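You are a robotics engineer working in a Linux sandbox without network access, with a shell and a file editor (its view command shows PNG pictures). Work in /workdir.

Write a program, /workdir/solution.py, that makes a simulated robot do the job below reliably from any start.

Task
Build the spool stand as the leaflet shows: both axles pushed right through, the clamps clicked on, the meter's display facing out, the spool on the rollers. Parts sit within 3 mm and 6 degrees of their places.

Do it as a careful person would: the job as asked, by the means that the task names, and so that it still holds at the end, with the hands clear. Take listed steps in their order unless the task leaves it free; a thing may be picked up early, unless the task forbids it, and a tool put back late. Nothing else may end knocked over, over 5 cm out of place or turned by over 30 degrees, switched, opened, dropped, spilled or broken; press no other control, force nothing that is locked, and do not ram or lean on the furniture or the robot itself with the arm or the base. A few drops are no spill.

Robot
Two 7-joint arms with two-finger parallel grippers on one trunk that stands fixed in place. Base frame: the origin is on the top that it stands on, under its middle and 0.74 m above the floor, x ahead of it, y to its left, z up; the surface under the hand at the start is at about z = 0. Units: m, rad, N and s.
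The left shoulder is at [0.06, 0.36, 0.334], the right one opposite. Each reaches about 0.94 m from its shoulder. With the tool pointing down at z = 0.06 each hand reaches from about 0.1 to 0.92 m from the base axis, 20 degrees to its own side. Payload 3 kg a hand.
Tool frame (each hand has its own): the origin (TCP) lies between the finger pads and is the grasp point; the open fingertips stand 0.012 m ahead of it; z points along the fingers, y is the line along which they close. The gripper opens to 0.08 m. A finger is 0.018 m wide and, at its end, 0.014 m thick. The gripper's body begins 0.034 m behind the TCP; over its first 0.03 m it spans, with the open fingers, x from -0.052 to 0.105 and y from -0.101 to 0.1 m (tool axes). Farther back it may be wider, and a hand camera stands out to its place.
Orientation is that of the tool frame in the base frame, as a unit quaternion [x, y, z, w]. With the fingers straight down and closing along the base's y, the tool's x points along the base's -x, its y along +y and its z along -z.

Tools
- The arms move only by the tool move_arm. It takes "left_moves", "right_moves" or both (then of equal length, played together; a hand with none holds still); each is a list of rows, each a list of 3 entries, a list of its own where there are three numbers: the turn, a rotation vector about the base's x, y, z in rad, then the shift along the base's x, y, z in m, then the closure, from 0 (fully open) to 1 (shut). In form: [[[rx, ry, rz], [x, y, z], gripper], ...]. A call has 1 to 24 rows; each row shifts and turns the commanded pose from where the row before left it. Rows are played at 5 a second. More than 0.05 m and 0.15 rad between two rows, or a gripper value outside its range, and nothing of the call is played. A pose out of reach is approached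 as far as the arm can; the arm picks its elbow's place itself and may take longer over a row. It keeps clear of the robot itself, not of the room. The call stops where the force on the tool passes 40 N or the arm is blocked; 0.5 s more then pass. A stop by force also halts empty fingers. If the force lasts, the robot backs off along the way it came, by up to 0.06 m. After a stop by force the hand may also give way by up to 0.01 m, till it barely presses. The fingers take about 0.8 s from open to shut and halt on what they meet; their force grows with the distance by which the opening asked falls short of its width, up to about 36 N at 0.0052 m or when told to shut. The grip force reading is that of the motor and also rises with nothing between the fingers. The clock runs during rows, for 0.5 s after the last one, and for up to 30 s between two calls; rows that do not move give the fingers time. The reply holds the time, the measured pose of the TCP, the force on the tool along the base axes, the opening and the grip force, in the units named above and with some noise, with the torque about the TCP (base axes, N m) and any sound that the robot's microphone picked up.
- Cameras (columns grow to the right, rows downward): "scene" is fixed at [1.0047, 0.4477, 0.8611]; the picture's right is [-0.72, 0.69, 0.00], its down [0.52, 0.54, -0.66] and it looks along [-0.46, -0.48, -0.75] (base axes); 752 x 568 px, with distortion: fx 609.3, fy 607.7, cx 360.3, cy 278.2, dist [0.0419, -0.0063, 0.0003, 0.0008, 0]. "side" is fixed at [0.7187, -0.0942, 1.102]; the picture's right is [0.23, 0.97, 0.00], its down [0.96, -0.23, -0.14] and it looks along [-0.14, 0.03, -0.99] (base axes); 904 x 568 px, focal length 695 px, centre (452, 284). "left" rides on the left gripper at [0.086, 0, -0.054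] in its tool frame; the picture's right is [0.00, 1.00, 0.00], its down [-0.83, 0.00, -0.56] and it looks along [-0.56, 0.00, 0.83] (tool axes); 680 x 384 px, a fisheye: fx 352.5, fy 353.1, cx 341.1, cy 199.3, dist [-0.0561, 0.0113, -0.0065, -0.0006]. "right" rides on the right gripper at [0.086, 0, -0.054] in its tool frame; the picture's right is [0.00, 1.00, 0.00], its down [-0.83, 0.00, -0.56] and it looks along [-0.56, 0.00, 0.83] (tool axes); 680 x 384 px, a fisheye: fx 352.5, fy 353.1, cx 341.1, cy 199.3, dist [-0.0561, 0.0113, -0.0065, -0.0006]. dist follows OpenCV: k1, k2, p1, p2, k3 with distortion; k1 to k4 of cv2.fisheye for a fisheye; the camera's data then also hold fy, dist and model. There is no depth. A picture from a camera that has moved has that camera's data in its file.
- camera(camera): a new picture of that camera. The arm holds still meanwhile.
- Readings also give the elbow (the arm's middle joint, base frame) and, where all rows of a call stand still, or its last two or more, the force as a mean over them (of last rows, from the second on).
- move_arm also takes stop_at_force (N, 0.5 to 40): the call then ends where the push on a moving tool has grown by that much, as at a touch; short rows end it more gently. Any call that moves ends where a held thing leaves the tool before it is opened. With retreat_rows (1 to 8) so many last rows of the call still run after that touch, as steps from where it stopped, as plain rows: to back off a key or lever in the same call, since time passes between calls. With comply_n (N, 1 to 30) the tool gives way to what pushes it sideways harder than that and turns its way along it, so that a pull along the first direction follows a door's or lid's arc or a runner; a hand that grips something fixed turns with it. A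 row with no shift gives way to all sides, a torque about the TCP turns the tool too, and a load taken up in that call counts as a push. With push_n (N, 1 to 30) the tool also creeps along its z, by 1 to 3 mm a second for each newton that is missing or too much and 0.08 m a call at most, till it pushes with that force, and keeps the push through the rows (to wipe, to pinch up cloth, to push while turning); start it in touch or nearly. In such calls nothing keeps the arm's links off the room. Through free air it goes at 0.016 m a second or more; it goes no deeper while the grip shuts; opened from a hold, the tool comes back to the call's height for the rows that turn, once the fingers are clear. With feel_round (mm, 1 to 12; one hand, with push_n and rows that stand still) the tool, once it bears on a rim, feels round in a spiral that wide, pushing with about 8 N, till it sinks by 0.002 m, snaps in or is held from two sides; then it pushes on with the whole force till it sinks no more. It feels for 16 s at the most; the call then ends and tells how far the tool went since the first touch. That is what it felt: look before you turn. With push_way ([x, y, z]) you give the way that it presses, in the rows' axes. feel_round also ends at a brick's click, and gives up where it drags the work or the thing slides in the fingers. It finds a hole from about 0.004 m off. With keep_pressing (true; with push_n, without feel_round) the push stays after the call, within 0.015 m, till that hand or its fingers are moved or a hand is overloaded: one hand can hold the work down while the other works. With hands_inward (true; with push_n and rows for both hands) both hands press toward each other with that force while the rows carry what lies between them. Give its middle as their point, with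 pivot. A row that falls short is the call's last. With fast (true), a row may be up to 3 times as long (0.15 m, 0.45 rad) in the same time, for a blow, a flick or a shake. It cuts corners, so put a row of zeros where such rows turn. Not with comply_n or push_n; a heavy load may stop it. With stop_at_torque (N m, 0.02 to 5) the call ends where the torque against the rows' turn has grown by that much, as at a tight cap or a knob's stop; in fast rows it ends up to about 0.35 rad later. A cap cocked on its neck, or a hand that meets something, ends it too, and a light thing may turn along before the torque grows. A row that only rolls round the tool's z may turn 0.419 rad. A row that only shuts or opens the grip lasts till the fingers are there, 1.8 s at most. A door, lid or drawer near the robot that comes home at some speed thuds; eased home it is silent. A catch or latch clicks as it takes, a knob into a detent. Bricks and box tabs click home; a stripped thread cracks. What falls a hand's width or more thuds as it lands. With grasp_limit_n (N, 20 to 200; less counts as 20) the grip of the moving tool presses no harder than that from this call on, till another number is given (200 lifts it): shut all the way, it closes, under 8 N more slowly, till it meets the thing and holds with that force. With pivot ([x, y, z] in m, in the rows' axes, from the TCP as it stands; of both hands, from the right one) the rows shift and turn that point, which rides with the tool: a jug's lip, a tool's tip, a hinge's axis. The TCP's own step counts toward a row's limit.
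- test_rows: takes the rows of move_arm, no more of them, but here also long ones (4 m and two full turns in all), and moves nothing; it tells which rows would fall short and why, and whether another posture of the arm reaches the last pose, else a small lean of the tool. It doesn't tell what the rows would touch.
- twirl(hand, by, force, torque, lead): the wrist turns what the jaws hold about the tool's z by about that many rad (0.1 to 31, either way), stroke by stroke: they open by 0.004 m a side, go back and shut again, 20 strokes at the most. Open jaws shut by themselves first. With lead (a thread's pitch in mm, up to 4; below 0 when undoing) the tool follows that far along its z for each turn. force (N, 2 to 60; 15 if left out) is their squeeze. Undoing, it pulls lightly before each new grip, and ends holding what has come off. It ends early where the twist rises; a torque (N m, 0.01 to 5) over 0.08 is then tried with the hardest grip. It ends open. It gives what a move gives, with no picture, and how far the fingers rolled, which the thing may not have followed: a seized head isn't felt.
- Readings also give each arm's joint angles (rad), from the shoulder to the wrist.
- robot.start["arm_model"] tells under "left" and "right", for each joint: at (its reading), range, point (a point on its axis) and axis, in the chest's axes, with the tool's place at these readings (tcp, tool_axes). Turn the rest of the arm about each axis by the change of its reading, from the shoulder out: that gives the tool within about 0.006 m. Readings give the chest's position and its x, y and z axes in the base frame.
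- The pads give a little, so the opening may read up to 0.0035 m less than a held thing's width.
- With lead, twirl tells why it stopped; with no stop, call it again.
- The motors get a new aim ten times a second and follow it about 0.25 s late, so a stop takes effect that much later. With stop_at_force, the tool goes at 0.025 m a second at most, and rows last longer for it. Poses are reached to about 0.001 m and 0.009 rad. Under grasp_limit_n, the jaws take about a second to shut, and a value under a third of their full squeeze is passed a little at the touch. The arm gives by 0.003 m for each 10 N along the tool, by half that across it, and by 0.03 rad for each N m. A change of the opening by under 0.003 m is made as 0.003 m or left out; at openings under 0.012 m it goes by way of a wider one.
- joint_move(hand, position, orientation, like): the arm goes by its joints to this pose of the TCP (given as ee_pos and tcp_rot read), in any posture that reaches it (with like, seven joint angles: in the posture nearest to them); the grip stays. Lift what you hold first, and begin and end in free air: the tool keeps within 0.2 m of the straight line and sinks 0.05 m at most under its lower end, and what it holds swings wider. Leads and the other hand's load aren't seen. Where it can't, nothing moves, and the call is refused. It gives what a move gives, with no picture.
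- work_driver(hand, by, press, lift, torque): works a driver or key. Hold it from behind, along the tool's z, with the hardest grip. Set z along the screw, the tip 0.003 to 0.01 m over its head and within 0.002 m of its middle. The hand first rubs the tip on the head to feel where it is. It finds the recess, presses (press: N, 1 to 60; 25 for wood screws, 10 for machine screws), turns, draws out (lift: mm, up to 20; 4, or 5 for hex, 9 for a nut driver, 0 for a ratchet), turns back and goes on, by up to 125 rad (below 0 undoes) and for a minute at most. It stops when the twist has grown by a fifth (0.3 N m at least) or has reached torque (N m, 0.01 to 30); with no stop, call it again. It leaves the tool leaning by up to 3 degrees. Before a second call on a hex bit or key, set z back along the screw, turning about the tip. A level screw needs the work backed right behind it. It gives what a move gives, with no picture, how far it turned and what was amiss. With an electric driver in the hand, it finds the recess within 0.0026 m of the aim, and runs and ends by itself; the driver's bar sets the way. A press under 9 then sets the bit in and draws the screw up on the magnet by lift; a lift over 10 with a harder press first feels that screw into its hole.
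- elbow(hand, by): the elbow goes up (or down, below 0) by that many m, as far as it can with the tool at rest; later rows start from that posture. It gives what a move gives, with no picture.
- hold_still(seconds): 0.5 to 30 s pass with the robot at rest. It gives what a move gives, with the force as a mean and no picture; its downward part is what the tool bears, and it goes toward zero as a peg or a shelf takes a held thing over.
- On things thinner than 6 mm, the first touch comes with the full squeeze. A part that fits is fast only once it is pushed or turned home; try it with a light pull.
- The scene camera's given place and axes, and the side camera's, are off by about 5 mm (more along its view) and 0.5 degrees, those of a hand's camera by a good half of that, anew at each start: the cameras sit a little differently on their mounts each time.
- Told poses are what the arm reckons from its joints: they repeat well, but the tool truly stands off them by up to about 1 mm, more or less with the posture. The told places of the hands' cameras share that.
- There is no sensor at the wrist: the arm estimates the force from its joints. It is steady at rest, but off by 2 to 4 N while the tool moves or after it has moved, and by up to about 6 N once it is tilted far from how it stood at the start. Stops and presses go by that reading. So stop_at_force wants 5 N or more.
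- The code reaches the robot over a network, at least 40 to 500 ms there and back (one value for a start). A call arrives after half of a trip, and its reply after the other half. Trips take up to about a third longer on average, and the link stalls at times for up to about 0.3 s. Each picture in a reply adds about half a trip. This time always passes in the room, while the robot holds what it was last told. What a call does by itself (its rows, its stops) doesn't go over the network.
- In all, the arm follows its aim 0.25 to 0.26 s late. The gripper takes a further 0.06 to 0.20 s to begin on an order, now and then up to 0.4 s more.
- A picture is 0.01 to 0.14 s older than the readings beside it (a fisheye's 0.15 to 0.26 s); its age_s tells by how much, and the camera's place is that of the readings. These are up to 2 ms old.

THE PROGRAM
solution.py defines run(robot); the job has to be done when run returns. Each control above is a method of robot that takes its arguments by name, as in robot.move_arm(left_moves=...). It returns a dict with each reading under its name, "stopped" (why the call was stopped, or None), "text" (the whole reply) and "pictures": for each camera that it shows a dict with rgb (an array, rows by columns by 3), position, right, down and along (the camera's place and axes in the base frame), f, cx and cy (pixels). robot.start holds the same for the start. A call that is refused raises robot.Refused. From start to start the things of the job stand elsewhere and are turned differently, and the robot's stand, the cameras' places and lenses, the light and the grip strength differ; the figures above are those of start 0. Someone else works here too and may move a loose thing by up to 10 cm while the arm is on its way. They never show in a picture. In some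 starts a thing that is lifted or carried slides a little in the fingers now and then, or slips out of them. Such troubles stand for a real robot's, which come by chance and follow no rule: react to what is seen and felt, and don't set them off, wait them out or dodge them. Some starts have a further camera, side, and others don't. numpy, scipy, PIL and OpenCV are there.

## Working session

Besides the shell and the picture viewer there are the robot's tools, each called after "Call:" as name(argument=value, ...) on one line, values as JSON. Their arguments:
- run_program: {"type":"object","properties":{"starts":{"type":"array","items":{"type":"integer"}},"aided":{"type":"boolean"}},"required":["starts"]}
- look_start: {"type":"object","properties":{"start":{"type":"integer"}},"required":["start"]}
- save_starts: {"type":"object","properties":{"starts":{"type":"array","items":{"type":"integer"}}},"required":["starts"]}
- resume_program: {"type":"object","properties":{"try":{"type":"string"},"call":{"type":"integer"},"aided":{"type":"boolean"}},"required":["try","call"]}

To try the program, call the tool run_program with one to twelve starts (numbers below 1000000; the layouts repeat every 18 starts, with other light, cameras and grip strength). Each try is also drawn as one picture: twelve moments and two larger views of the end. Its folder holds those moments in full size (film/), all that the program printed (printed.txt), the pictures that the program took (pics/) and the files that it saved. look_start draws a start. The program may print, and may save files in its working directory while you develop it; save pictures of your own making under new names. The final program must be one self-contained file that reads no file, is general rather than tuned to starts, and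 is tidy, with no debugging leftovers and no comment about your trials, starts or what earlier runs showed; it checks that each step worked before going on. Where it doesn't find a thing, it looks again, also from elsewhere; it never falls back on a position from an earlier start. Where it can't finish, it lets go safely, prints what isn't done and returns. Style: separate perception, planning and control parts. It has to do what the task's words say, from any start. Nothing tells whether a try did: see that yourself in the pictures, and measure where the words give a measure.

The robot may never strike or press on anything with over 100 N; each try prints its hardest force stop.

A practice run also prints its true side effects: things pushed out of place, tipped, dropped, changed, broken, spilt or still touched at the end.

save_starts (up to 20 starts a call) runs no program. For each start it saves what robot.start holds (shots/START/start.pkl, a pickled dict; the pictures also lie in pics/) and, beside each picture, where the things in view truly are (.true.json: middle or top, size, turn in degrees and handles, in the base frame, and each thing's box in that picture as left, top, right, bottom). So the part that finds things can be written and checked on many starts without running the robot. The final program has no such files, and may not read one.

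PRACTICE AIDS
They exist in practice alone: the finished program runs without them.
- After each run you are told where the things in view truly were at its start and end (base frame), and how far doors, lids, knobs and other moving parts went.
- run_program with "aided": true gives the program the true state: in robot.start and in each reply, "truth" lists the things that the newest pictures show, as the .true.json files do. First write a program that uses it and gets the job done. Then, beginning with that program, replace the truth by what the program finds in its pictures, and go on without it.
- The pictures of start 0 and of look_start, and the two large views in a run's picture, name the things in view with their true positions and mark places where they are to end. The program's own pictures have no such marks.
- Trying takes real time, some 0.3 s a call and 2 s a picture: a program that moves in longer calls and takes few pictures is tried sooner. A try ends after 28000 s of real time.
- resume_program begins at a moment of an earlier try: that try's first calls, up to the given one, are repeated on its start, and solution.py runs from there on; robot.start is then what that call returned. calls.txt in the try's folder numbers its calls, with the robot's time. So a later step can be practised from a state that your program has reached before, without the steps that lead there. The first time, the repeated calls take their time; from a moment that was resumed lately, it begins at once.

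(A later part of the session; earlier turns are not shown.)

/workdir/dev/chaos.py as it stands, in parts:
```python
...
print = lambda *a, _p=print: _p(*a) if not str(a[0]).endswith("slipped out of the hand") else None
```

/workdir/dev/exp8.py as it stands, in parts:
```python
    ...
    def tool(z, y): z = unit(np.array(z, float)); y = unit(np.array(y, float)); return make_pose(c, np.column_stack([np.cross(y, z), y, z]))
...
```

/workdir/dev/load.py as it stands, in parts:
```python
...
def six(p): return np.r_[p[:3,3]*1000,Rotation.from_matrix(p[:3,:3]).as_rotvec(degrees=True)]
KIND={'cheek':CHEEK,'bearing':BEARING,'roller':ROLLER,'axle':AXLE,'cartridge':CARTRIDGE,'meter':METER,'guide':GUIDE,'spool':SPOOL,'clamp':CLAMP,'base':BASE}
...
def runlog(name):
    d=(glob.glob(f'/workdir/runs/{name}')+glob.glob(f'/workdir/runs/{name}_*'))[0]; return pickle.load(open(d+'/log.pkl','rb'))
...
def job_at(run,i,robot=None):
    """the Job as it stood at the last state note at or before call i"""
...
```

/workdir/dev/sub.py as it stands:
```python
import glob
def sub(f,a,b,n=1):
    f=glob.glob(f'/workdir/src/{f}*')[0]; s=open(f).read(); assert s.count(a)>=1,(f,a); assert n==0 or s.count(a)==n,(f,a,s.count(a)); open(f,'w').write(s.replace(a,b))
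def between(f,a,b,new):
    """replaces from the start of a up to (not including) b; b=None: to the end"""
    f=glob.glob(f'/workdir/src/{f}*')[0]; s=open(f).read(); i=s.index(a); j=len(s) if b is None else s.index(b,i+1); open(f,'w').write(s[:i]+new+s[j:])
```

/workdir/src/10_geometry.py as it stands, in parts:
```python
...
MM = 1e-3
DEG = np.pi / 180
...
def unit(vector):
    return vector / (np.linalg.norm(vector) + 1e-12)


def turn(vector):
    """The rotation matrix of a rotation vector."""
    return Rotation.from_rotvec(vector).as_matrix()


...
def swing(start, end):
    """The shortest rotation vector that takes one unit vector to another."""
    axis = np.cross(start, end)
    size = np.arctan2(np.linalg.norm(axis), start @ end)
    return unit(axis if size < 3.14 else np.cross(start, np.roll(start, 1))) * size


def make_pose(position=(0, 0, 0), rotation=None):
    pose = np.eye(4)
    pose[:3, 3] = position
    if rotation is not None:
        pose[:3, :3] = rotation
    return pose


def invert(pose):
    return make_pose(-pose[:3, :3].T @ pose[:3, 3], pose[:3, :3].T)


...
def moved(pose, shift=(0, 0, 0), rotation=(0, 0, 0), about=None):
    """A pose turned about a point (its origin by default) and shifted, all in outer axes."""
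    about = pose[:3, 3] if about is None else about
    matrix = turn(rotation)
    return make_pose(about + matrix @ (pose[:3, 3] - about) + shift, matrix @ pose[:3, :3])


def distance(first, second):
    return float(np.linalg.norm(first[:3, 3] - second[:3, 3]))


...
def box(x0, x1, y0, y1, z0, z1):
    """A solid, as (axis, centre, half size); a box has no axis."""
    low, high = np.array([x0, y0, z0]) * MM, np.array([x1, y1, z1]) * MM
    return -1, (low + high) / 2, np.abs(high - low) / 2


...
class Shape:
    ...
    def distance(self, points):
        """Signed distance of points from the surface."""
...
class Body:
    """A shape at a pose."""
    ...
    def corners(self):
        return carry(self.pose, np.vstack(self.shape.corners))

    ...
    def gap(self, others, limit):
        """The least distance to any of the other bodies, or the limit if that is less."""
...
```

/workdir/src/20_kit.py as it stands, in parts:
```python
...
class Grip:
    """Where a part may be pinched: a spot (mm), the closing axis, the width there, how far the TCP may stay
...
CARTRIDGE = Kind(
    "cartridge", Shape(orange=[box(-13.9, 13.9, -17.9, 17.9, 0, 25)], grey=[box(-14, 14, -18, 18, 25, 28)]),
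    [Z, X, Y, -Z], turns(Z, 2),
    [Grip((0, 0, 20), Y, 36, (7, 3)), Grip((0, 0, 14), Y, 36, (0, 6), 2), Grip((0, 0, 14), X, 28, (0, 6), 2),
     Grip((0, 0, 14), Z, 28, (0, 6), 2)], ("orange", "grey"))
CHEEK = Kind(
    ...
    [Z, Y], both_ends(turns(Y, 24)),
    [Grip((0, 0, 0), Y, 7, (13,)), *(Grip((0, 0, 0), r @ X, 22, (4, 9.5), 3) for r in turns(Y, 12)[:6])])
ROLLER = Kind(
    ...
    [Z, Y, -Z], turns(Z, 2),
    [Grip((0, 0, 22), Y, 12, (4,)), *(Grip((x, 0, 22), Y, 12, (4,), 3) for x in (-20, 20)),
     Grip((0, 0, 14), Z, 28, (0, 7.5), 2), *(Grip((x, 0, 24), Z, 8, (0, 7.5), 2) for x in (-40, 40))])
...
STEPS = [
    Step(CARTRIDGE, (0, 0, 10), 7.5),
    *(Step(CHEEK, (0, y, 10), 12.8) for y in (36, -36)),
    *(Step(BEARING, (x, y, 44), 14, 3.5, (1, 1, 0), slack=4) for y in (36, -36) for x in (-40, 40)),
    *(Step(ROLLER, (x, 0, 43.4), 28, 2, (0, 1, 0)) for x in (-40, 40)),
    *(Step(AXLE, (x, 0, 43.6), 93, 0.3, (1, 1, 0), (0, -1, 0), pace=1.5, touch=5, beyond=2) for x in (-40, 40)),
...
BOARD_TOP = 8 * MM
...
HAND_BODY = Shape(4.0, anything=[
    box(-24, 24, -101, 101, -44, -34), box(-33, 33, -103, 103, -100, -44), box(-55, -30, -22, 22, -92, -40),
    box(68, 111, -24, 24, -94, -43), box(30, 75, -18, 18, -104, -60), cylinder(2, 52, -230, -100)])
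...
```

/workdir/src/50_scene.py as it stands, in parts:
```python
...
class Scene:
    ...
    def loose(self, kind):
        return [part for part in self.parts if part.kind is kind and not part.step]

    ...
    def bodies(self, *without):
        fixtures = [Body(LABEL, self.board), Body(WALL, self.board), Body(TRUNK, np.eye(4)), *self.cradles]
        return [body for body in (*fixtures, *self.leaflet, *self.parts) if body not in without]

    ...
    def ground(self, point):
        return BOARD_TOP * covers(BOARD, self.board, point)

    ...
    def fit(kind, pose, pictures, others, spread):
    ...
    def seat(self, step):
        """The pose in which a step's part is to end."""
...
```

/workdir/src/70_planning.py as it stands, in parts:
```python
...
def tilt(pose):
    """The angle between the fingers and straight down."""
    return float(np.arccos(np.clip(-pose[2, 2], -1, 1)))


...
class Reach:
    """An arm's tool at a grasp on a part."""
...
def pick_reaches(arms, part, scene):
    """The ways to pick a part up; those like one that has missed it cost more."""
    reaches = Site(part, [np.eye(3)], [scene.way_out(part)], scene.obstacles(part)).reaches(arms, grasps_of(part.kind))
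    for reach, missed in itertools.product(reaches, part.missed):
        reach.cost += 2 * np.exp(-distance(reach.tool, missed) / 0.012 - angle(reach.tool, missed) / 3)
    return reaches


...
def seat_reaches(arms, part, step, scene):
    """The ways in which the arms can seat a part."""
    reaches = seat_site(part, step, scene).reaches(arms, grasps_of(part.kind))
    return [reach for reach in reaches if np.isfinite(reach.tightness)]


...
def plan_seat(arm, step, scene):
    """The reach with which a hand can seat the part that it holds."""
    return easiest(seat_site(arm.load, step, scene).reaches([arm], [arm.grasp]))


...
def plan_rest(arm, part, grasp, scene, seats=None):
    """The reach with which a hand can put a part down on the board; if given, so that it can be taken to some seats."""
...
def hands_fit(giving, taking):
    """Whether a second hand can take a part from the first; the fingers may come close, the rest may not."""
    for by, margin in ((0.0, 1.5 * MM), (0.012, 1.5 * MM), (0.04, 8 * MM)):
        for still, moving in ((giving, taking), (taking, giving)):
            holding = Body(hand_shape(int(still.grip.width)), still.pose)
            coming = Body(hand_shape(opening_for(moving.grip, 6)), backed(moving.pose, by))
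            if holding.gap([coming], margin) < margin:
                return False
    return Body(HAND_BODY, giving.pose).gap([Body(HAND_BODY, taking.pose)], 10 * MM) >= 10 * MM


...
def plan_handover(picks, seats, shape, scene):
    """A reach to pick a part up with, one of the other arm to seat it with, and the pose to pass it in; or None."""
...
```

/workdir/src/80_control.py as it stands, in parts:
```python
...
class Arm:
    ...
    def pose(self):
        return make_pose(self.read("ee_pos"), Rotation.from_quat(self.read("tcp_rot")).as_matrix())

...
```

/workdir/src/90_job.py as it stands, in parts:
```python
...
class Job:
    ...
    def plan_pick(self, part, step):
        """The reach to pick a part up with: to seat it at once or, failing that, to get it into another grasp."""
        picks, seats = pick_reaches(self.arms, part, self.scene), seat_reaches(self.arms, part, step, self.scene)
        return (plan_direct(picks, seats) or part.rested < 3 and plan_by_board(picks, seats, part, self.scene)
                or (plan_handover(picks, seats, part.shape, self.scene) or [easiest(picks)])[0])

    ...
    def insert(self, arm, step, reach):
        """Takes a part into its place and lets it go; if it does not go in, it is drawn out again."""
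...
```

```bash
cd /workdir && cat dev/load.py dev/story.py dev/desc.py dev/notes.py; ls runs | tail -12
```

```text
"""exec all src files into a namespace: from load import *"""
import glob, pickle, sys, time, json
sys.path.insert(0,'/workdir/dev')
for _f in sorted(glob.glob('/workdir/src/*.py')): exec(compile(open(_f).read(),_f,'exec'),globals())
from PIL import Image, ImageDraw
np.set_printoptions(precision=2,suppress=True,linewidth=200)
def start(n): return pickle.load(open(f'/workdir/shots/{n}/start.pkl','rb'))
STARTS=[*range(20),21,24,34,1000,5003,77777]
def sheet(ims,cols,path='/tmp/s.png',labels=None):
    h=max(i.shape[0] for i in ims); w=max(i.shape[1] for i in ims); rows=(len(ims)+cols-1)//cols
    o=Image.new('RGB',(w*cols,h*rows)); d=ImageDraw.Draw(o)
    for k,i in enumerate(ims):
        o.paste(Image.fromarray(np.ascontiguousarray(i.astype(np.uint8))),((k%cols)*w,(k//cols)*h))
        d.text(((k%cols)*w+3,(k//cols)*h+3),str(labels[k]) if labels else str(k),fill=(255,0,255))
    o.save(path)
def overlay(pic,bodies,others=(),centre=None,w=680,h=384,z=1.0,gam=0.75):
    u0=pic.size/2 if centre is None else (pic.project(np.array(centre)) if len(centre)==3 else np.array(centre))
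    M=np.array([[z,0,w/2-u0[0]*z],[0,z,h/2-u0[1]*z]])
    im=cv2.warpAffine(pic.rgb,M,(w,h),flags=cv2.INTER_CUBIC); im=(255*(np.clip(im,0,255)/255)**gam).astype(np.uint8)
    for b in bodies:
        px,_,_=visible_edges(pic,b,[o for o in (*others,*bodies) if o is not b],np.eye(4),5000)
        for q in (px-u0)*z+[w/2,h/2]:
            if z>1.5: cv2.circle(im,(int(round(q[0])),int(round(q[1]))),1,(255,0,0),-1)
            elif 0<=q[0]<w-1 and 0<=q[1]<h-1: im[int(round(q[1])),int(round(q[0]))]=(255,0,0)
    return im
def tool_pose(r,side): return make_pose(r[side+'_ee_pos'],Rotation.from_quat(r[side+'_tcp_rot']).as_matrix())
def six(p): return np.r_[p[:3,3]*1000,Rotation.from_matrix(p[:3,:3]).as_rotvec(degrees=True)]
KIND={'cheek':CHEEK,'bearing':BEARING,'roller':ROLLER,'axle':AXLE,'cartridge':CARTRIDGE,'meter':METER,'guide':GUIDE,'spool':SPOOL,'clamp':CLAMP,'base':BASE}
def truth_things(n):
    T={}
    for f in glob.glob(f'/workdir/shots/{n}/pics/*.true.json'):
        for t in json.load(open(f))['things']: T[(t['name'],tuple(t['centre']))]=t
    return list(T.values())
def unpack(r):
    r=dict(r); r['pictures']={k:dict(v,rgb=cv2.imdecode(v['rgb'],-1)) for k,v in r['pictures'].items()}; return r
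@lru_cache(maxsize=2)
def runlog(name):
    d=(glob.glob(f'/workdir/runs/{name}')+glob.glob(f'/workdir/runs/{name}_*'))[0]; return pickle.load(open(d+'/log.pkl','rb'))
class Replay:
    """plays a recorded run back, call by call"""
    class Refused(Exception): pass
    def __init__(s,name): s.log,s.notes=runlog(name); s.start=unpack(s.log[0][2]); s.i=0
    def __getattr__(s,n):
        def f(**k):
            s.i+=1
            if s.i>=len(s.log): raise EOFError('end of log')
            if s.log[s.i][0]!=n: raise EOFError(f'call {s.i}: {n} vs {s.log[s.i][0]}')
            return unpack(s.log[s.i][2])
        return f
def log_truth(log,upto=None):
    T={}
    for c in log[:upto]:
        t=c[2].get('truth') or []
        if isinstance(t,dict): t=[x for v in t.values() for x in (v['things'] if isinstance(v,dict) else v)]
        for x in t: T[(x['name'],tuple(np.round(x.get('centre',x.get('top')),3)))]=x
    return list(T.values())
NAMES={'side cheek':'cheek','red bearing':'bearing','flanged roller':'roller','knobbed axle':'axle','desiccant cartridge':'cartridge','humidity meter':'meter','filament guide':'guide','sample spool':'spool','bearing clamp':'clamp'}
def kind_of(t):
    for k in ('cheek','bearing','roller','axle','cartridge','meter','guide','spool','clamp'):
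        if NAMES.get(t['name'])==k: return k
    return 'base' if 'base' in t['name'] else None
def compare(scene,T,verbose=False):
    out=[]; used=set()
    for t in T:
        k=kind_of(t)
        if not k: continue
        c=np.array(t.get('centre',t.get('top')))
        ps=[p for p in scene.parts if p.kind.name==k]
        if not ps: out.append(f'MISSING {k}'); continue
        p=min(ps,key=lambda p:np.linalg.norm(p.middle-c)); e=(p.middle-c)*1000
        if np.linalg.norm(e)>12: out.append(f'MISSING {k}@{c}'); continue
        used.add(p)
        if verbose or np.linalg.norm(e)>3: out.append(f'{k} {np.round(e,1)}')
    for p in scene.parts:
        if p not in used and p.kind is not BASE: out.append(f'EXTRA {p.kind.name}@{np.round(p.middle,3)}')
    return out
def survey_pics(name):
    R=Replay(name); job=Job(R)
    shots={a:[(R.start['pictures'][a.side],a.pose)] for a in job.arms}; last={}
    for m,k,r in R.log[1:]:
        if m=='move_arm': last=r
        elif k.get('camera') in('left','right'):
            a=job.arms[k['camera']=='right']; shots[a].append((unpack(r)['pictures'][a.side],tool_pose(last,a.side)))
            if sum(map(len,shots.values()))==10: break
    pics=[]
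    for a in job.arms:
        a.mount=find_mount(shots[a]); pics+=[Picture(d,a.mount,[Body(fingers_shape(80),t)]) for d,t in shots[a][1:]]
    return R,job,pics,shots
PALETTE=np.uint8([(150,110,80),(240,220,170),(90,50,20),(0,0,0),(210,210,210),(80,80,80),(40,80,220),(150,50,200),(230,20,20),(255,140,0),(30,200,60),(255,240,0),(150,255,200)])
def job_at(run,i,robot=None):
    """the Job as it stood at the last state note at or before call i"""
    global find_board
    R=Replay(run); n=[n for n in R.notes if n[1]=='state' and n[0]<=i][-1]; st=n[5]
    keep,find_board=find_board,lambda p:st['board']; job=Job(R); find_board=keep; R.i=n[0]; s=job.scene
    s.board=st['board']; s.leaflet=[Body(LEAFLET,p) for p in st['leaflet']]
    for a,p in zip(job.arms,st.get('parked',(0,0))): a.parked=p
    s.parts=[Part(KIND[k].shape,p,KIND[k],None if sp is None else STEPS[sp],h,d) for k,p,sp,h,d in st['parts']]
    for a,(r,aim,op,m,ld,g) in zip(job.arms,st['arms']):
        a.reply,a.aim,a.opening,a.mount=r,aim,op,m
        if ld is not None: a.load=s.parts[ld]; a.grasp=Grasp(g[0],a.load.kind.grips[g[1]])
    return job,STEPS[n[4]]
"""story.py RUN [step..] : one line per step; with steps, one line per event"""
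import sys; sys.path.insert(0,'/workdir/dev')
from load import *
from notes import truth_err
log,notes=runlog(sys.argv[1]); want=[int(a) for a in sys.argv[2:]]
def near_truth(i,kind,pose):
    while i>0 and log[i][0]!='camera': i-=1
    T=[t for t in (log[i][2].get('truth') or []) if kind_of(t)==kind]
    if not T: return ''
    m=carry(pose,KIND[kind].shape.middle); t=min(T,key=lambda t:np.linalg.norm(np.array(t['centre'])-m))
    return 'T%s y%d t%s e%s'%(np.round(np.array(t['centre'])*1000).astype(int),t['yaw'],t.get('tilt'),np.round((m-t['centre'])*1000,1))
ev=[]; cur=None; first=0
def flush(step,i):
    global ev,first
    if step in want:
        for e in ev: print('  ',*e)
    elif not want and any(e[1] in('drop','trouble','failed','hand') for e in ev):
        print(step,STEPS[step].kind.name,'%d:%d'%(first,i),' '.join({'trouble':'!'+str(e[2]).split(' ',2)[-1][:14].replace(' ','_')}.get(e[1],e[1] if e[1]!='grip' else 'g'+e[2].split()[1]) for e in ev if e[1] not in('confirm','held','push','click','misfit','display','stand','drop'))[:330])
    ev=[]; first=i
pend=[]; held=None
for i,what,kind,pose,x,y in notes:
    if what=='state':
        if cur is not None and x!=cur: flush(cur,last)
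        cur=x; last=i; ev+=pend; pend=[]
        for side,a in zip('lr',y['arms']):
            if a[4] is not None and (side,a[5][1])!=held:
                k=KIND[y['parts'][a[4]][0]]; g=k.grips[a[5][1]]; held=(side,a[5][1])
                ev.append((i,'grip','%s %s%d spot%s pose%s'%(side,'XYZ'[np.abs(g.axis).argmax()],g.width,g.spot,six(a[5][0]).round())))
        if all(a[4] is None for a in y['arms']): held=None
    elif what in('trouble','failed'): (ev if cur is not None and not pend else pend).append((i,what,y))
    elif what in('found','confirm','held','hand','seated') and kind in KIND and (i>30): pend.append((i,what,kind,'%.2f'%x,'%.2f'%y[0] if what=='confirm' else '',near_truth(i,kind,pose)))
    elif what=='push': pend.append((i,what,'%.1f'%x,y[1]))
    elif what in('click','drop'): pend.append((i,what,x))
    elif what=='misfit' and abs(y[1])<20: pend.append((i,what,np.round(y,1)))
    elif what=='stand' and x<0.6: pend.append((i,what,'%.2f'%x))
flush(cur,last)
import sys; sys.path.insert(0,'/workdir/dev')
from load import *
def desc(r):
    if not r: return r
    g=r.grasp.grip
    return '%s grip%s ax%s w%d tilt%.0f cost%.1f+%.1f tight%.1f'%(r.arm.side,g.spot,g.axis.round(1),g.width,tilt(r.tool)/DEG,r.grasp.cost,r.cost,r.tightness)+' toolx%s z%s at %s'%(r.tool[:3,0].round(1),r.tool[:3,2].round(1),r.tool[:3,3])
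if __name__=='__main__':
    job,step=job_at('027_start43',72)
    s=job.scene; m=s.loose(CARTRIDGE)[0]; print(six(m.pose),m.pose[:3,:3].round(2))
    seats=seat_reaches(job.arms,m,step,s); print(len(seats), sorted({(r.grasp.grip.width,round(tilt(r.tool)/DEG)) for r in seats}))
    picks=pick_reaches(job.arms,m,s)
    for p in [p for p in picks if p.grasp.pose[2,2]<-0.6][:12]: print(desc(p))
    log,notes=runlog('027_start43'); a=job.arms[1]
    for i in (892,893,915):
        r=log[i][2]
        if 'right_joint angles' not in r: continue
        q=np.array(r['right_joint angles']); pts,_,t=a.chain.forward(q[None]); print(i,q,'wall',np.round(WALL.distance(carry(invert(s.board),pts[0]))*1000)[3:],'leaf',np.round(LEAFLET.distance(carry(invert(s.leaflet[0].pose),pts[0]))*1000)[3:],(pts[0,[3,4,6]]*1000).round().tolist())
"""notes.py RUN [kinds/whats filter] [-p idx,idx] : prints notes with errors against the truth; draws pictures"""
import sys; sys.path.insert(0,'/workdir/dev')
from load import *
def fmt(x):
    if isinstance(x,(float,np.floating)): return '%.2f'%x
    if isinstance(x,np.ndarray): return str(np.round(six(x),1)) if x.shape==(4,4) else str(np.round(x,2))
    if isinstance(x,(tuple,list)): return '('+' '.join(fmt(y) for y in x)+')'
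    return str(x)[:60]
def truth_err(log,i,kind,pose):
    if kind is None or pose is None or kind not in KIND: return None
    while i>0 and log[i][0]!='camera': i-=1
    m=carry(pose,KIND[kind].shape.middle); T=[t for t in (log[i][2].get('truth') or []) if kind_of(t)==kind]
    if not T: return None
    t=min(T,key=lambda t:np.linalg.norm(np.array(t['centre'])-m)); return (m-t['centre'])*1000
def picture_at(log,notes,i):
    while log[i][0]!='camera': i-=1
    side=log[i][1]['camera']; ms=[n[3] for n in notes if n[1]=='mount' and n[5]==side and n[0]<=max(i,25)]
    return Picture(unpack(log[i][2])['pictures'][side],ms[-1] if ms else np.eye(4))
if __name__=='__main__':
    log,notes=runlog(sys.argv[1]); a=sys.argv[2:]
    if a and a[0]=='-p':
        ims=[]; labs=[]
        for i in map(int,a[1].split(',')):
            ns=[n for n in notes if n[0]==i and n[2] in KIND and n[1] not in('misfit',)]
            last={}
            for n in ns: last[(n[1],n[2],len(last) if n[1]=='cheek' else 0)]=Body(KIND[n[2]].shape,n[3])
            ims.append(overlay(picture_at(log,notes,i),list(last.values()) if len(a)<3 else [])); labs.append(i)
        sheet(ims,2,labels=labs)
    else:
        lo,hi=0,1e9
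        if a and ':' in a[0]: lo,hi=map(int,a.pop(0).split(':'))
        for i,what,kind,pose,x,y in notes:
            if lo<=i<=hi and (what not in('go','mount','cheek','load','state') and not a or what in a or kind in a and what not in('cheek',)):
                e=truth_err(log,i,kind,pose) if what not in('push','click','misfit') else None
                print(i,what,kind or '', (str(np.round(six(pose),1)) if what in('stand','mount') else ''),fmt(x),fmt(y),'' if e is None else 'err '+str(np.round(e,1)))
024_start3
025_start1
025_start10
026_start20
026_start23
026_start24
026_start27
026_start29
026_start34
027_start36
027_start43
027_start48
```

```bash
cd /workdir && export OMP_NUM_THREADS=1 && cp -r src /tmp/src_027 && cat > /tmp/a.py <<'E'
import sys; sys.path.insert(0,'/workdir/dev')
from load import *
from desc import desc
job,step=job_at('027_start43',72)
s=job.scene; m=s.loose(CARTRIDGE)[0]; print(six(m.pose),m.pose[:3,:3].round(2))
seats=seat_reaches(job.arms,m,step,s); print(len(seats), sorted({(r.grasp.grip.width,r.grasp.grip.spot,round(tilt(r.tool)/DEG)) for r in seats}))
picks=pick_reaches(job.arms,m,s); print(len(picks))
print(sorted({(p.arm.side,p.grasp.grip.width,p.grasp.grip.spot,round(p.grasp.pose[2,2],2),round(tilt(p.tool)/DEG),p.tightness) for p in picks if p.grasp.pose[2,2]<0.1}))
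for p in s.parts: print(p.kind.name, six(p.pose).round())
E
python /tmp/a.py; python dev/story.py 027_start43 0 | cut -c1-170 | head -40
```

```text
[523.05 121.5   22.09  52.49 -78.5   52.51] [[-0.   -0.92 -0.38]
 [-0.    0.38 -0.92]
 [ 1.   -0.   -0.  ]]
32 [(28, (0, 0, 14), 0), (36, (0, 0, 20), 0), (36, (0, 0, 20), 15)]
124
[('left', 28, (0, 0, 14), np.float64(-0.0), 0, 0.0), ('left', 28, (0, 0, 14), np.float64(-0.0), 0, 0.3), ('left', 28, (0, 0, 14), np.float64(-0.0), 15, 0.0), ('left', 28, (0, 0, 14), np.float64(-0.0), 15, 5.0), ('left', 28, (0, 0, 14), np.float64(0.0), 30, inf), ('left', 28, (0, 0, 14), np.float64(0.0), 45, inf), ('left', 36, (0, 0, 14), np.float64(-0.5), 30, 0.0), ('left', 36, (0, 0, 14), np.float64(-0.5), 30, 5.0), ('left', 36, (0, 0, 14), np.float64(-0.5), 30, inf), ('left', 36, (0, 0, 14), np.float64(-0.26), 15, 0.0), ('left', 36, (0, 0, 14), np.float64(-0.26), 15, 5.0), ('left', 36, (0, 0, 14), np.float64(-0.26), 15, inf), ('left', 36, (0, 0, 14), np.float64(0.0), 0, 0.0), ('left', 36, (0, 0, 14), np.float64(0.0), 0, 0.3), ('left', 36, (0, 0, 20), np.float64(-0.26), 15, 0.0), ('left', 36, (0, 0, 20), np.float64(-0.26), 15, inf), ('left', 36, (0, 0, 20), np.float64(0.0), 0, 0.0), ('right', 28, (0, 0, 14), np.float64(-0.0), 0, 0.0), ('right', 28, (0, 0, 14), np.float64(-0.0), 0, 0.3), ('right', 28, (0, 0, 14), np.float64(-0.0), 15, 0.0), ('right', 28, (0, 0, 14), np.float64(-0.0), 15, 5.0), ('right', 28, (0, 0, 14), np.float64(0.0), 30, 0.0), ('right', 28, (0, 0, 14), np.float64(-0.0), 30, 1.5), ('right', 28, (0, 0, 14), np.float64(0.0), 30, 5.0), ('right', 28, (0, 0, 14), np.float64(-0.0), 30, inf), ('right', 28, (0, 0, 14), np.float64(0.0), 45, 0.0), ('right', 28, (0, 0, 14), np.float64(0.0), 45, 5.0), ('right', 28, (0, 0, 14), np.float64(0.0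), 45, inf), ('right', 36, (0, 0, 14), np.float64(-0.5), 30, 0.0), ('right', 36, (0, 0, 14), np.float64(-0.5), 30, 5.0), ('right', 36, (0, 0, 14), np.float64(-0.5), 30, inf), ('right', 36, (0, 0, 14), np.float64(-0.26), 15, 0.0), ('right', 36, (0, 0, 14), np.float64(-0.26), 15, 5.0), ('right', 36, (0, 0, 14), np.float64(-0.26), 15, inf), ('right', 36, (0, 0, 14), np.float64(0.0), 0, 0.0), ('right', 36, (0, 0, 14), np.float64(0.0), 0, 0.3), ('right', 36, (0, 0, 20), np.float64(-0.26), 15, 0.0), ('right', 36, (0, 0, 20), np.float64(-0.26), 15, inf), ('right', 36, (0, 0, 20), np.float64(0.0), 0, 0.0)]
spool [409. 320.  81.   0.   0. 180.]
base [499. -12.   8.  -0.  -0.  -0.]
cheek [ 547. -407.    9.   -0.    0.    0.]
cheek [ 548. -345.    9.   -0.    0.   -0.]
clamp [ 393. -406.   10.    0.    0.   -0.]
clamp [ 393. -344.    9.   -0.   -0.   -0.]
guide [ 419. -136.    8.    0.    0.  179.]
axle [531. 219.  20.  -0.   0.  -1.]
axle [591. 219.  20.  -0.   0.  -1.]
roller [ 427. -236.   27.   -0.    0.   -0.]
roller [ 357. -236.   22.    0.    0.  180.]
meter [ 618.  356.    9.   -0.   -0. -106.]
bearing [ 588. -207.   19.   -0.    0.   -2.]
bearing [ 518. -267.   19.    0.   -0.   -1.]
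bearing [ 518. -207.   19.   -0.    0.   -0.]
bearing [ 587. -267.   19.    0.    0.    1.]
cartridge [523. 122.  22.  52. -78.  53.]
   28 grip r Y36 spot(0, 0, 20) pose[  0.   0.  28. 180.   0.   0.]
   29 drop 0
   29 trouble the cartridge slipped out of the hand
   44 found cartridge 0.55  T[500 -90  22] y-54 t90 e[2.5 0.6 1.2]
   46 confirm cartridge 0.88 0.95 T[500 -90  22] y-54 t90 e[2.1 1.3 0. ]
   48 confirm cartridge 0.78 0.97 T[500 -90  22] y-54 t90 e[0.5 0.2 0.1]
   52 grip l Y36 spot(0, 0, 20) pose[   8.    0.   20.  127.   -0. -127.]
   59 confirm cartridge 0.83 0.91 T[517 109  22] y-22 t90 e[0.6 1.7 0. ]
   61 confirm cartridge 0.74 0.93 T[517 109  22] y-22 t90 e[ 0.4  0.  -0.1]
   66 grip l Y36 spot(0, 0, 20) pose[   7.    0.   21.  127.   -0. -127.]
   73 confirm cartridge 0.83 0.92 T[517 108  22] y-22 t90 e[0.7 2.1 0. ]
   75 confirm cartridge 0.71 0.90 T[517 108  22] y-22 t90 e[ 0.5  0.7 -0.1]
   79 grip l Y36 spot(0, 0, 20) pose[   6.    0.   21.  127.   -0. -127.]
   86 confirm cartridge 0.87 0.93 T[517 108  22] y0 t90 e[ 0.   1.4 -0. ]
   89 confirm cartridge 0.70 0.89 T[517 108  22] y0 t90 e[ 0.7  0.1 -0. ]
   94 grip l Y36 spot(0, 0, 20) pose[   7.   -0.   20.  127.   -0. -127.]
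   102 confirm cartridge 0.90 0.96 T[516 107  22] y22 t90 e[ 0.7  0.4 -0. ]
   104 confirm cartridge 0.82 0.94 T[516 107  22] y22 t90 e[ 1.   0.4 -0.4]
   109 grip l Y36 spot(0, 0, 20) pose[   7.   -0.   20.  127.   -0. -127.]
   116 confirm cartridge 0.89 0.94 T[515 109  22] y22 t90 e[ 0.6  0.5 -0. ]
   118 confirm cartridge 0.71 0.92 T[515 109  22] y22 t90 e[0.6 0.9 0. ]
   123 grip l Y36 spot(0, 0, 20) pose[   8.   -0.   20.  127.   -0. -127.]
   128 failed the cartridge could not be put in
```

```bash
cd /workdir && export OMP_NUM_THREADS=1 && cat > dev/t_plan.py <<'E'
"""t_plan.py [kinds] : planning-level simulation of recoveries from every way of lying"""
import sys; sys.path.insert(0,'/workdir/dev')
from load import *
from desc import desc
RUN='026_start27'
log,notes=runlog(RUN)
ends={}
for n in notes:
    if n[1]=='state': ends[n[4]]=n[0]
FIRST={'cartridge':0,'cheek':2,'bearing':5,'roller':8,'axle':10,'clamp':12,'guide':13,'meter':14,'spool':15}
def short(r): g=r.grasp.grip; return '%s%s%d%s/%d'%(r.arm.side[0],'XYZ'[np.abs(g.axis).argmax()],g.width,tuple(g.spot),tilt(r.tool)/DEG)
def sim(name,up,yaw,xy):
    k=FIRST[name]; job,_=job_at(RUN,ends[k-1] if k else [n[0] for n in notes if n[1]=='state'][0]); step=STEPS[k]; s=job.scene; kind=KIND[name]
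    for a in job.arms: a.load=None
    part=min(s.loose(kind),key=lambda p:distance(p.pose,s.seat(step))); part.held=False
    R=turn(yaw*Z)@turn(swing(unit(up),Z)); b=Body(kind.shape,make_pose(np.r_[xy,0]-R@kind.shape.middle,R))
    part.pose=moved(b.pose,(s.ground(b.middle)-b.corners[:,2].min())*Z)
    if part.gap(s.bodies(part),0.01)<1*MM: return None
    out=[]
    for _ in range(5):
        reach=job.plan_pick(part,step)
        if not reach: return False,out+['NO PICK']
        arm=reach.arm; arm.load,arm.grasp,part.held=part,reach.grasp,True; out.append(short(reach))
        if plan_seat(arm,step,s): return True,out
        seats=seat_reaches(job.arms,part,step,s)
        r=part.rested<3 and plan_rest(arm,part,arm.grasp,s,seats)
        if not r:
            p=plan_handover([Reach(arm,arm.grasp,arm.pose,0.0,None)],seats,part.shape,s)
            if p: return True,out+['hand',short(p[1])]
            r=plan_rest(arm,part,arm.grasp,s); out.append('any')
            if not r: return False,out+['NO REST']
        out.append('rest'); part.pose=r.tool@invert(arm.grasp.pose); part.pose=moved(part.pose,(BOARD_TOP-part.corners[:,2].min())*Z); part.rested+=1; part.held=False; arm.load=None
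    return False,out
if __name__=='__main__':
    rng=np.random.default_rng(1); N=int(sys.argv[1])
    for name in sys.argv[2:] or FIRST:
        kind=KIND[name]
        for up in kind.rests:
            res=[]; t=time.time()
            while len(res)<N:
                xy=np.array([rng.uniform(.33,.63),rng.uniform(-.42,.35)]); yaw=rng.uniform(0,6.28)
                r=sim(name,up,yaw,xy)
                if r is not None: res.append((r,xy,yaw))
            print(name,up,'ok %d/%d'%(sum(r[0][0] for r in res),N),'picks',[sum(x[0] in'lr' and x!='rest' for x in r[0][1]) for r in res],'hand',sum('hand' in r[0][1] for r in res),'%.0fs'%((time.time()-t)/N),flush=True)
            for r,xy,yaw in res:
                if not r[0]: print('    ',xy,'%.0f'%(yaw/DEG),' '.join(r[1])[:150])
E
(timeout 550 python dev/t_plan.py 6 cartridge bearing cheek roller axle > /tmp/p1.txt 2>&1 &  timeout 550 python dev/t_plan.py 6 clamp guide meter spool > /tmp/p2.txt 2>&1; wait); cat /tmp/p1.txt /tmp/p2.txt
```

```text
cartridge [0. 0. 1.] ok 4/6 picks [0, 1, 1, 1, 0, 1] hand 0 1s
     [0.48 0.31] 52 NO PICK
     [ 0.47 -0.32] 145 NO PICK
cartridge [1. 0. 0.] ok 0/6 picks [5, 5, 5, 5, 5, 5] hand 0 51s
clamp [0. 0. 1.] ok 6/6 picks [1, 1, 1, 1, 1, 1] hand 0 3s
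clamp [0. 1. 0.] ok 5/6 picks [2, 2, 2, 2, 2, 0] hand 5 14s
     [ 0.38 -0.13] 114 NO PICK
clamp [-0. -0. -1.] ok 0/6 picks [0, 0, 0, 0, 0, 0] hand 0 3s
     [0.55 0.08] 155 NO PICK
     [ 0.63 -0.23] 92 NO PICK
     [0.46 0.09] 164 NO PICK
     [0.51 0.23] 261 NO PICK
     [ 0.42 -0.18] 208 NO PICK
     [0.62 0.18] 285 NO PICK
guide [0. 0. 1.] ok 6/6 picks [1, 1, 1, 1, 1, 1] hand 0 5s
guide [1. 0. 0.] ok 4/6 picks [0, 3, 0, 2, 2, 2] hand 4 21s
     [0.52 0.11] 188 NO PICK
     [0.48 0.33] 103 NO PICK
guide [0.   1.   0.09] ok 5/6 picks [1, 1, 0, 2, 1, 3] hand 0 13s
     [0.35 0.32] 194 NO PICK
meter [0. 0. 1.] ok 5/6 picks [1, 1, 1, 1, 5, 1] hand 0 10s
```

```bash
cd /workdir && export OMP_NUM_THREADS=1 && python - <<'E'
import sys; sys.path.insert(0,'dev')
from sub import *
sub('20','''    [Grip((0, 0, 20), Y, 36, (7, 3)), Grip((0, 0, 14), Y, 36, (0, 6), 2), Grip((0, 0, 14), X, 28, (0, 6), 2),
     Grip((0, 0, 14), Z, 28, (0, 6), 2)], ("orange", "grey"))''','''    [Grip((0, 0, 20), Y, 36, (7, 3)), Grip((0, 0, 14), Z, 28, (0, 6), 2),
     *(Grip((0, 0, z), axis, width, (0, 7), 2) for z in (4, 14) for axis, width in ((X, 28), (Y, 36)))],
    ("orange", "grey"))''')
sub('20','r @ X, 22, (4, 9.5), 3)','r @ X, 22, (4, 9.5, 11.2), 3)')
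sub('20','Grip((0, 0, 0), Y, 7, (13,))','Grip((0, 0, 0), Y, 7, (13.5,))')
sub('20','''*(Grip((x, 0, 22), Y, 12, (4,), 3) for x in (-20, 20)),''','''Grip((0, 0, 6), Y, 12, (0, 7), 3),''')
sub('20','box(-55, -30, -22, 22, -92, -40)','box(-53, -30, -22, 22, -90, -42)')
sub('70','''.gap([Body(HAND_BODY, taking.pose)], 10 * MM) >= 10 * MM''','''.gap([Body(HAND_BODY, taking.pose)], 8 * MM) >= 8 * MM''')
E
cat >> dev/t_plan.py <<'E'
E
(timeout 550 python dev/t_plan.py 4 bearing cartridge > /tmp/p1.txt 2>&1 &  timeout 550 python dev/t_plan.py 4 clamp meter spool > /tmp/p2.txt 2>&1; wait); cat /tmp/p1.txt /tmp/p2.txt
```

```text
bearing [0. 0. 1.] ok 3/4 picks [0, 1, 1, 1] hand 0 2s
     [0.48 0.31] 52 NO PICK
bearing [0. 1. 0.] ok 1/4 picks [5, 2, 0, 5] hand 1 33s
     [0.43 0.19] 109 rX22(0, 0, 0)/0 any rest rX22(0, 0, 0)/0 any rest rX22(0, 0, 0)/0 any rest rX22(0, 0, 0)/0 any rest rX22(0, 0, 0)/0 any rest
     [ 0.39 -0.22] 270 NO PICK
     [0.62 0.14] 195 lZ22(0, 0, 0)/0 any rest rX22(0, 0, 0)/0 any rest rX22(0, 0, 0)/0 any rest rX22(0, 0, 0)/0 any rest rZ22(0, 0, 0)/0 any rest
cartridge [0. 0. 1.] ok 4/4 picks [1, 1, 1, 1] hand 0 1s
cartridge [1. 0. 0.] ok 4/4 picks [2, 2, 2, 3] hand 4 23s
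cartridge [0. 1. 0.] ok 4/4 picks [3, 3, 2, 2] hand 4 26s
cartridge [-0. -0. -1.] ok 4/4 picks [2, 2, 2, 2] hand 4 8s
clamp [0. 0. 1.] ok 4/4 picks [1, 1, 1, 1] hand 0 2s
clamp [0. 1. 0.] ok 3/4 picks [0, 2, 2, 2] hand 3 12s
     [ 0.39 -0.22] 270 NO PICK
clamp [-0. -0. -1.] ok 4/4 picks [2, 2, 2, 2] hand 4 12s
meter [0. 0. 1.] ok 4/4 picks [1, 1, 1, 1] hand 0 2s
meter [1. 0. 0.] ok 0/4 picks [5, 5, 5, 5] hand 0 84s
     [0.36 0.07] 137 lY48(0, 0, 16)/0 any rest rY48(0, 0, 16)/15 any rest rZ32(0, 10, 16)/0 any rest rZ32(0, 10, 16)/0 any rest rZ32(0, 10, 16)/0 any rest
     [0.55 0.08] 155 rZ32(0, -10, 16)/14 rest lZ32(0, -10, 16)/0 any rest lZ32(0, -10, 16)/0 any rest lZ32(0, -10, 16)/0 any rest lZ32(0, -10, 16)/0 any rest
     [ 0.63 -0.23] 92 rY48(0, 0, 16)/44 rest rY48(0, 0, 16)/44 rest rY48(0, 0, 16)/44 rest rZ32(0, 10, 16)/0 any rest rZ32(0, 10, 16)/0 any rest
     [0.46 0.09] 164 lZ32(0, -10, 16)/0 any rest lZ32(0, 0, 16)/0 any rest lZ32(0, 0, 16)/0 any rest lZ32(0, 0, 16)/0 any rest lZ32(0, 0, 16)/0 any rest
meter [-1. -0. -0.] ok 4/4 picks [2, 2, 2, 2] hand 3 18s
```

```bash
cd /workdir && export OMP_NUM_THREADS=1 && cat > /tmp/a.py <<'E'
import sys; sys.path.insert(0,'/workdir/dev')
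from t_plan import *
def setup(name,up,yaw,xy):
    k=FIRST[name]; job,_=job_at(RUN,ends[k-1] if k else [n[0] for n in notes if n[1]=='state'][0]); step=STEPS[k]; s=job.scene; kind=KIND[name]
    for a in job.arms: a.load=None
    part=min(s.loose(kind),key=lambda p:distance(p.pose,s.seat(step))); part.held=False
    R=turn(yaw*Z)@turn(swing(unit(up),Z)); b=Body(kind.shape,make_pose(np.r_[xy,0]-R@kind.shape.middle,R))
    part.pose=moved(b.pose,(s.ground(b.middle)-b.corners[:,2].min())*Z)
    return job,s,part,step
if __name__=='__main__':
  for name,up in (('bearing',Y),('meter',X)):
    job,s,part,step=setup(name,up,1.0,(0.5,0.13))
    picks=[p for p in pick_reaches(job.arms,part,s) if np.isfinite(p.tightness)]; seats=seat_reaches(job.arms,part,step,s)
    print(name,len(picks),len(seats))
    key=lambda r:(r.arm.side[0],r.grasp.grip.width,r.grasp.grip.spot,round(r.grasp.pose[:3,2]@(up),2),round(np.linalg.norm(r.grasp.pose[:3,3]*1000-r.grasp.grip.spot),1),r.tightness)
    if name=='bearing': print(sorted({key(p) for p in picks}))
    else: print(sorted({(key(p),tuple(p.grasp.pose[:3,0].round(1).tolist())) for p in seats}))
    t=time.time(); G={p.grasp:p for p in picks}; S={p.grasp:p for p in seats}; n=0; fit=[]
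    for g in G:
        for h in S:
            if g.pose[:3,2]@h.pose[:3,2]<0.3 and (name!='bearing' or abs(g.pose[:3,1]@h.pose[:3,2])<.1):
                n+=1
                if hands_fit(g,h): fit.append((G[g],S[h]))
    print(n,len(fit),time.time()-t)
    print(sorted({key(p)[1:] for p,_ in fit}))
E
python /tmp/a.py 2>&1 | sed 's/np.float64//g' | cut -c1-1500
```

```text
bearing 74 672
[('l', 22, (0, 0, 0), (-1.0), (9.5), 1.5), ('l', 22, (0, 0, 0), (-1.0), (11.2), 0.0), ('l', 22, (0, 0, 0), (-1.0), (11.2), 0.3), ('l', 22, (0, 0, 0), (-0.97), (11.2), 1.5), ('r', 22, (0, 0, 0), (-1.0), (9.5), 1.5), ('r', 22, (0, 0, 0), (-1.0), (11.2), 0.0), ('r', 22, (0, 0, 0), (-1.0), (11.2), 0.3), ('r', 22, (0, 0, 0), (-0.97), (11.2), 1.5)]
296 10 0.45197629928588867
[(22, (0, 0, 0), (-0.97), (11.2), 1.5)]
meter 27 38
[(('l', 48, (0, 0, 16), (-0.71), (6.5), 0.0), (-0.7, 0.0, 0.7)), (('l', 48, (0, 0, 16), (-0.71), (12.0), 0.0), (-0.7, 0.0, 0.7)), (('l', 48, (0, 0, 16), (-0.5), (6.5), 0.0), (-0.9, 0.0, 0.5)), (('l', 48, (0, 0, 16), (-0.5), (6.5), 0.0), (0.9, -0.0, -0.5)), (('l', 48, (0, 0, 16), (-0.5), (12.0), 0.0), (-0.9, 0.0, 0.5)), (('l', 48, (0, 0, 16), (-0.5), (12.0), 0.0), (0.9, -0.0, -0.5)), (('l', 48, (0, 0, 16), (-0.26), (6.5), 0.0), (-1.0, 0.0, 0.3)), (('l', 48, (0, 0, 16), (-0.26), (6.5), 0.0), (1.0, -0.0, -0.3)), (('l', 48, (0, 0, 16), (-0.26), (12.0), 0.0), (-1.0, 0.0, 0.3)), (('l', 48, (0, 0, 16), (-0.26), (12.0), 0.0), (1.0, -0.0, -0.3)), (('l', 48, (0, 0, 16), (0.0), (12.0), 0.0), (-1.0, 0.0, -0.0)), (('l', 48, (0, 0, 16), (0.0), (12.0), 0.0), (1.0, 0.0, 0.0)), (('l', 48, (0, 0, 22), (-0.71), (4.0), 0.0), (-0.7, 0.0, 0.7)), (('l', 48, (0, 0, 22), (-0.5), (4.0), 0.0), (-0.9, 0.0, 0.5)), (('l', 48, (0, 0, 22), (-0.5), (4.0), 0.0), (0.9, -0.0, -0.5)), (('l', 48, (0, 0, 22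), (-0.26), (4.0), 0.0), (-1.0, 0.0, 0.3)), (('l', 48, (0, 0, 22), (-0.26), (4.0), 0.0), (1.0, -0.0, -0.3)), (('l', 48, (0, 0, 22), (0.0), (4.0), 0.0), (-1.0, 0.0, -0.0)), (('l', 48, (0, 0, 22), (0.0), (4.0), 0.0), (1.0, 0.0, 0.0)), (('r', 48, (0, 0, 16), (-0.71), (6.5), 0.0), (-0.7, 0.0, 0.7)), (('r', 48, (0, 0, 16), (-0.71), (12.0), 0.0), (-0.7, 0.0, 0.7)), (('r', 48, (0, 0, 16), (-0.5), (6.5), 0.0), (-0.9, 0.0, 0.5)), (('r', 48, (0, 0, 16), (-0.5), (6.5), 0.0), (0.9, -0.0, -0.5)), (('r', 48, (0, 0, 16), (-0.5
176 0 0.2686483860015869
[]
```

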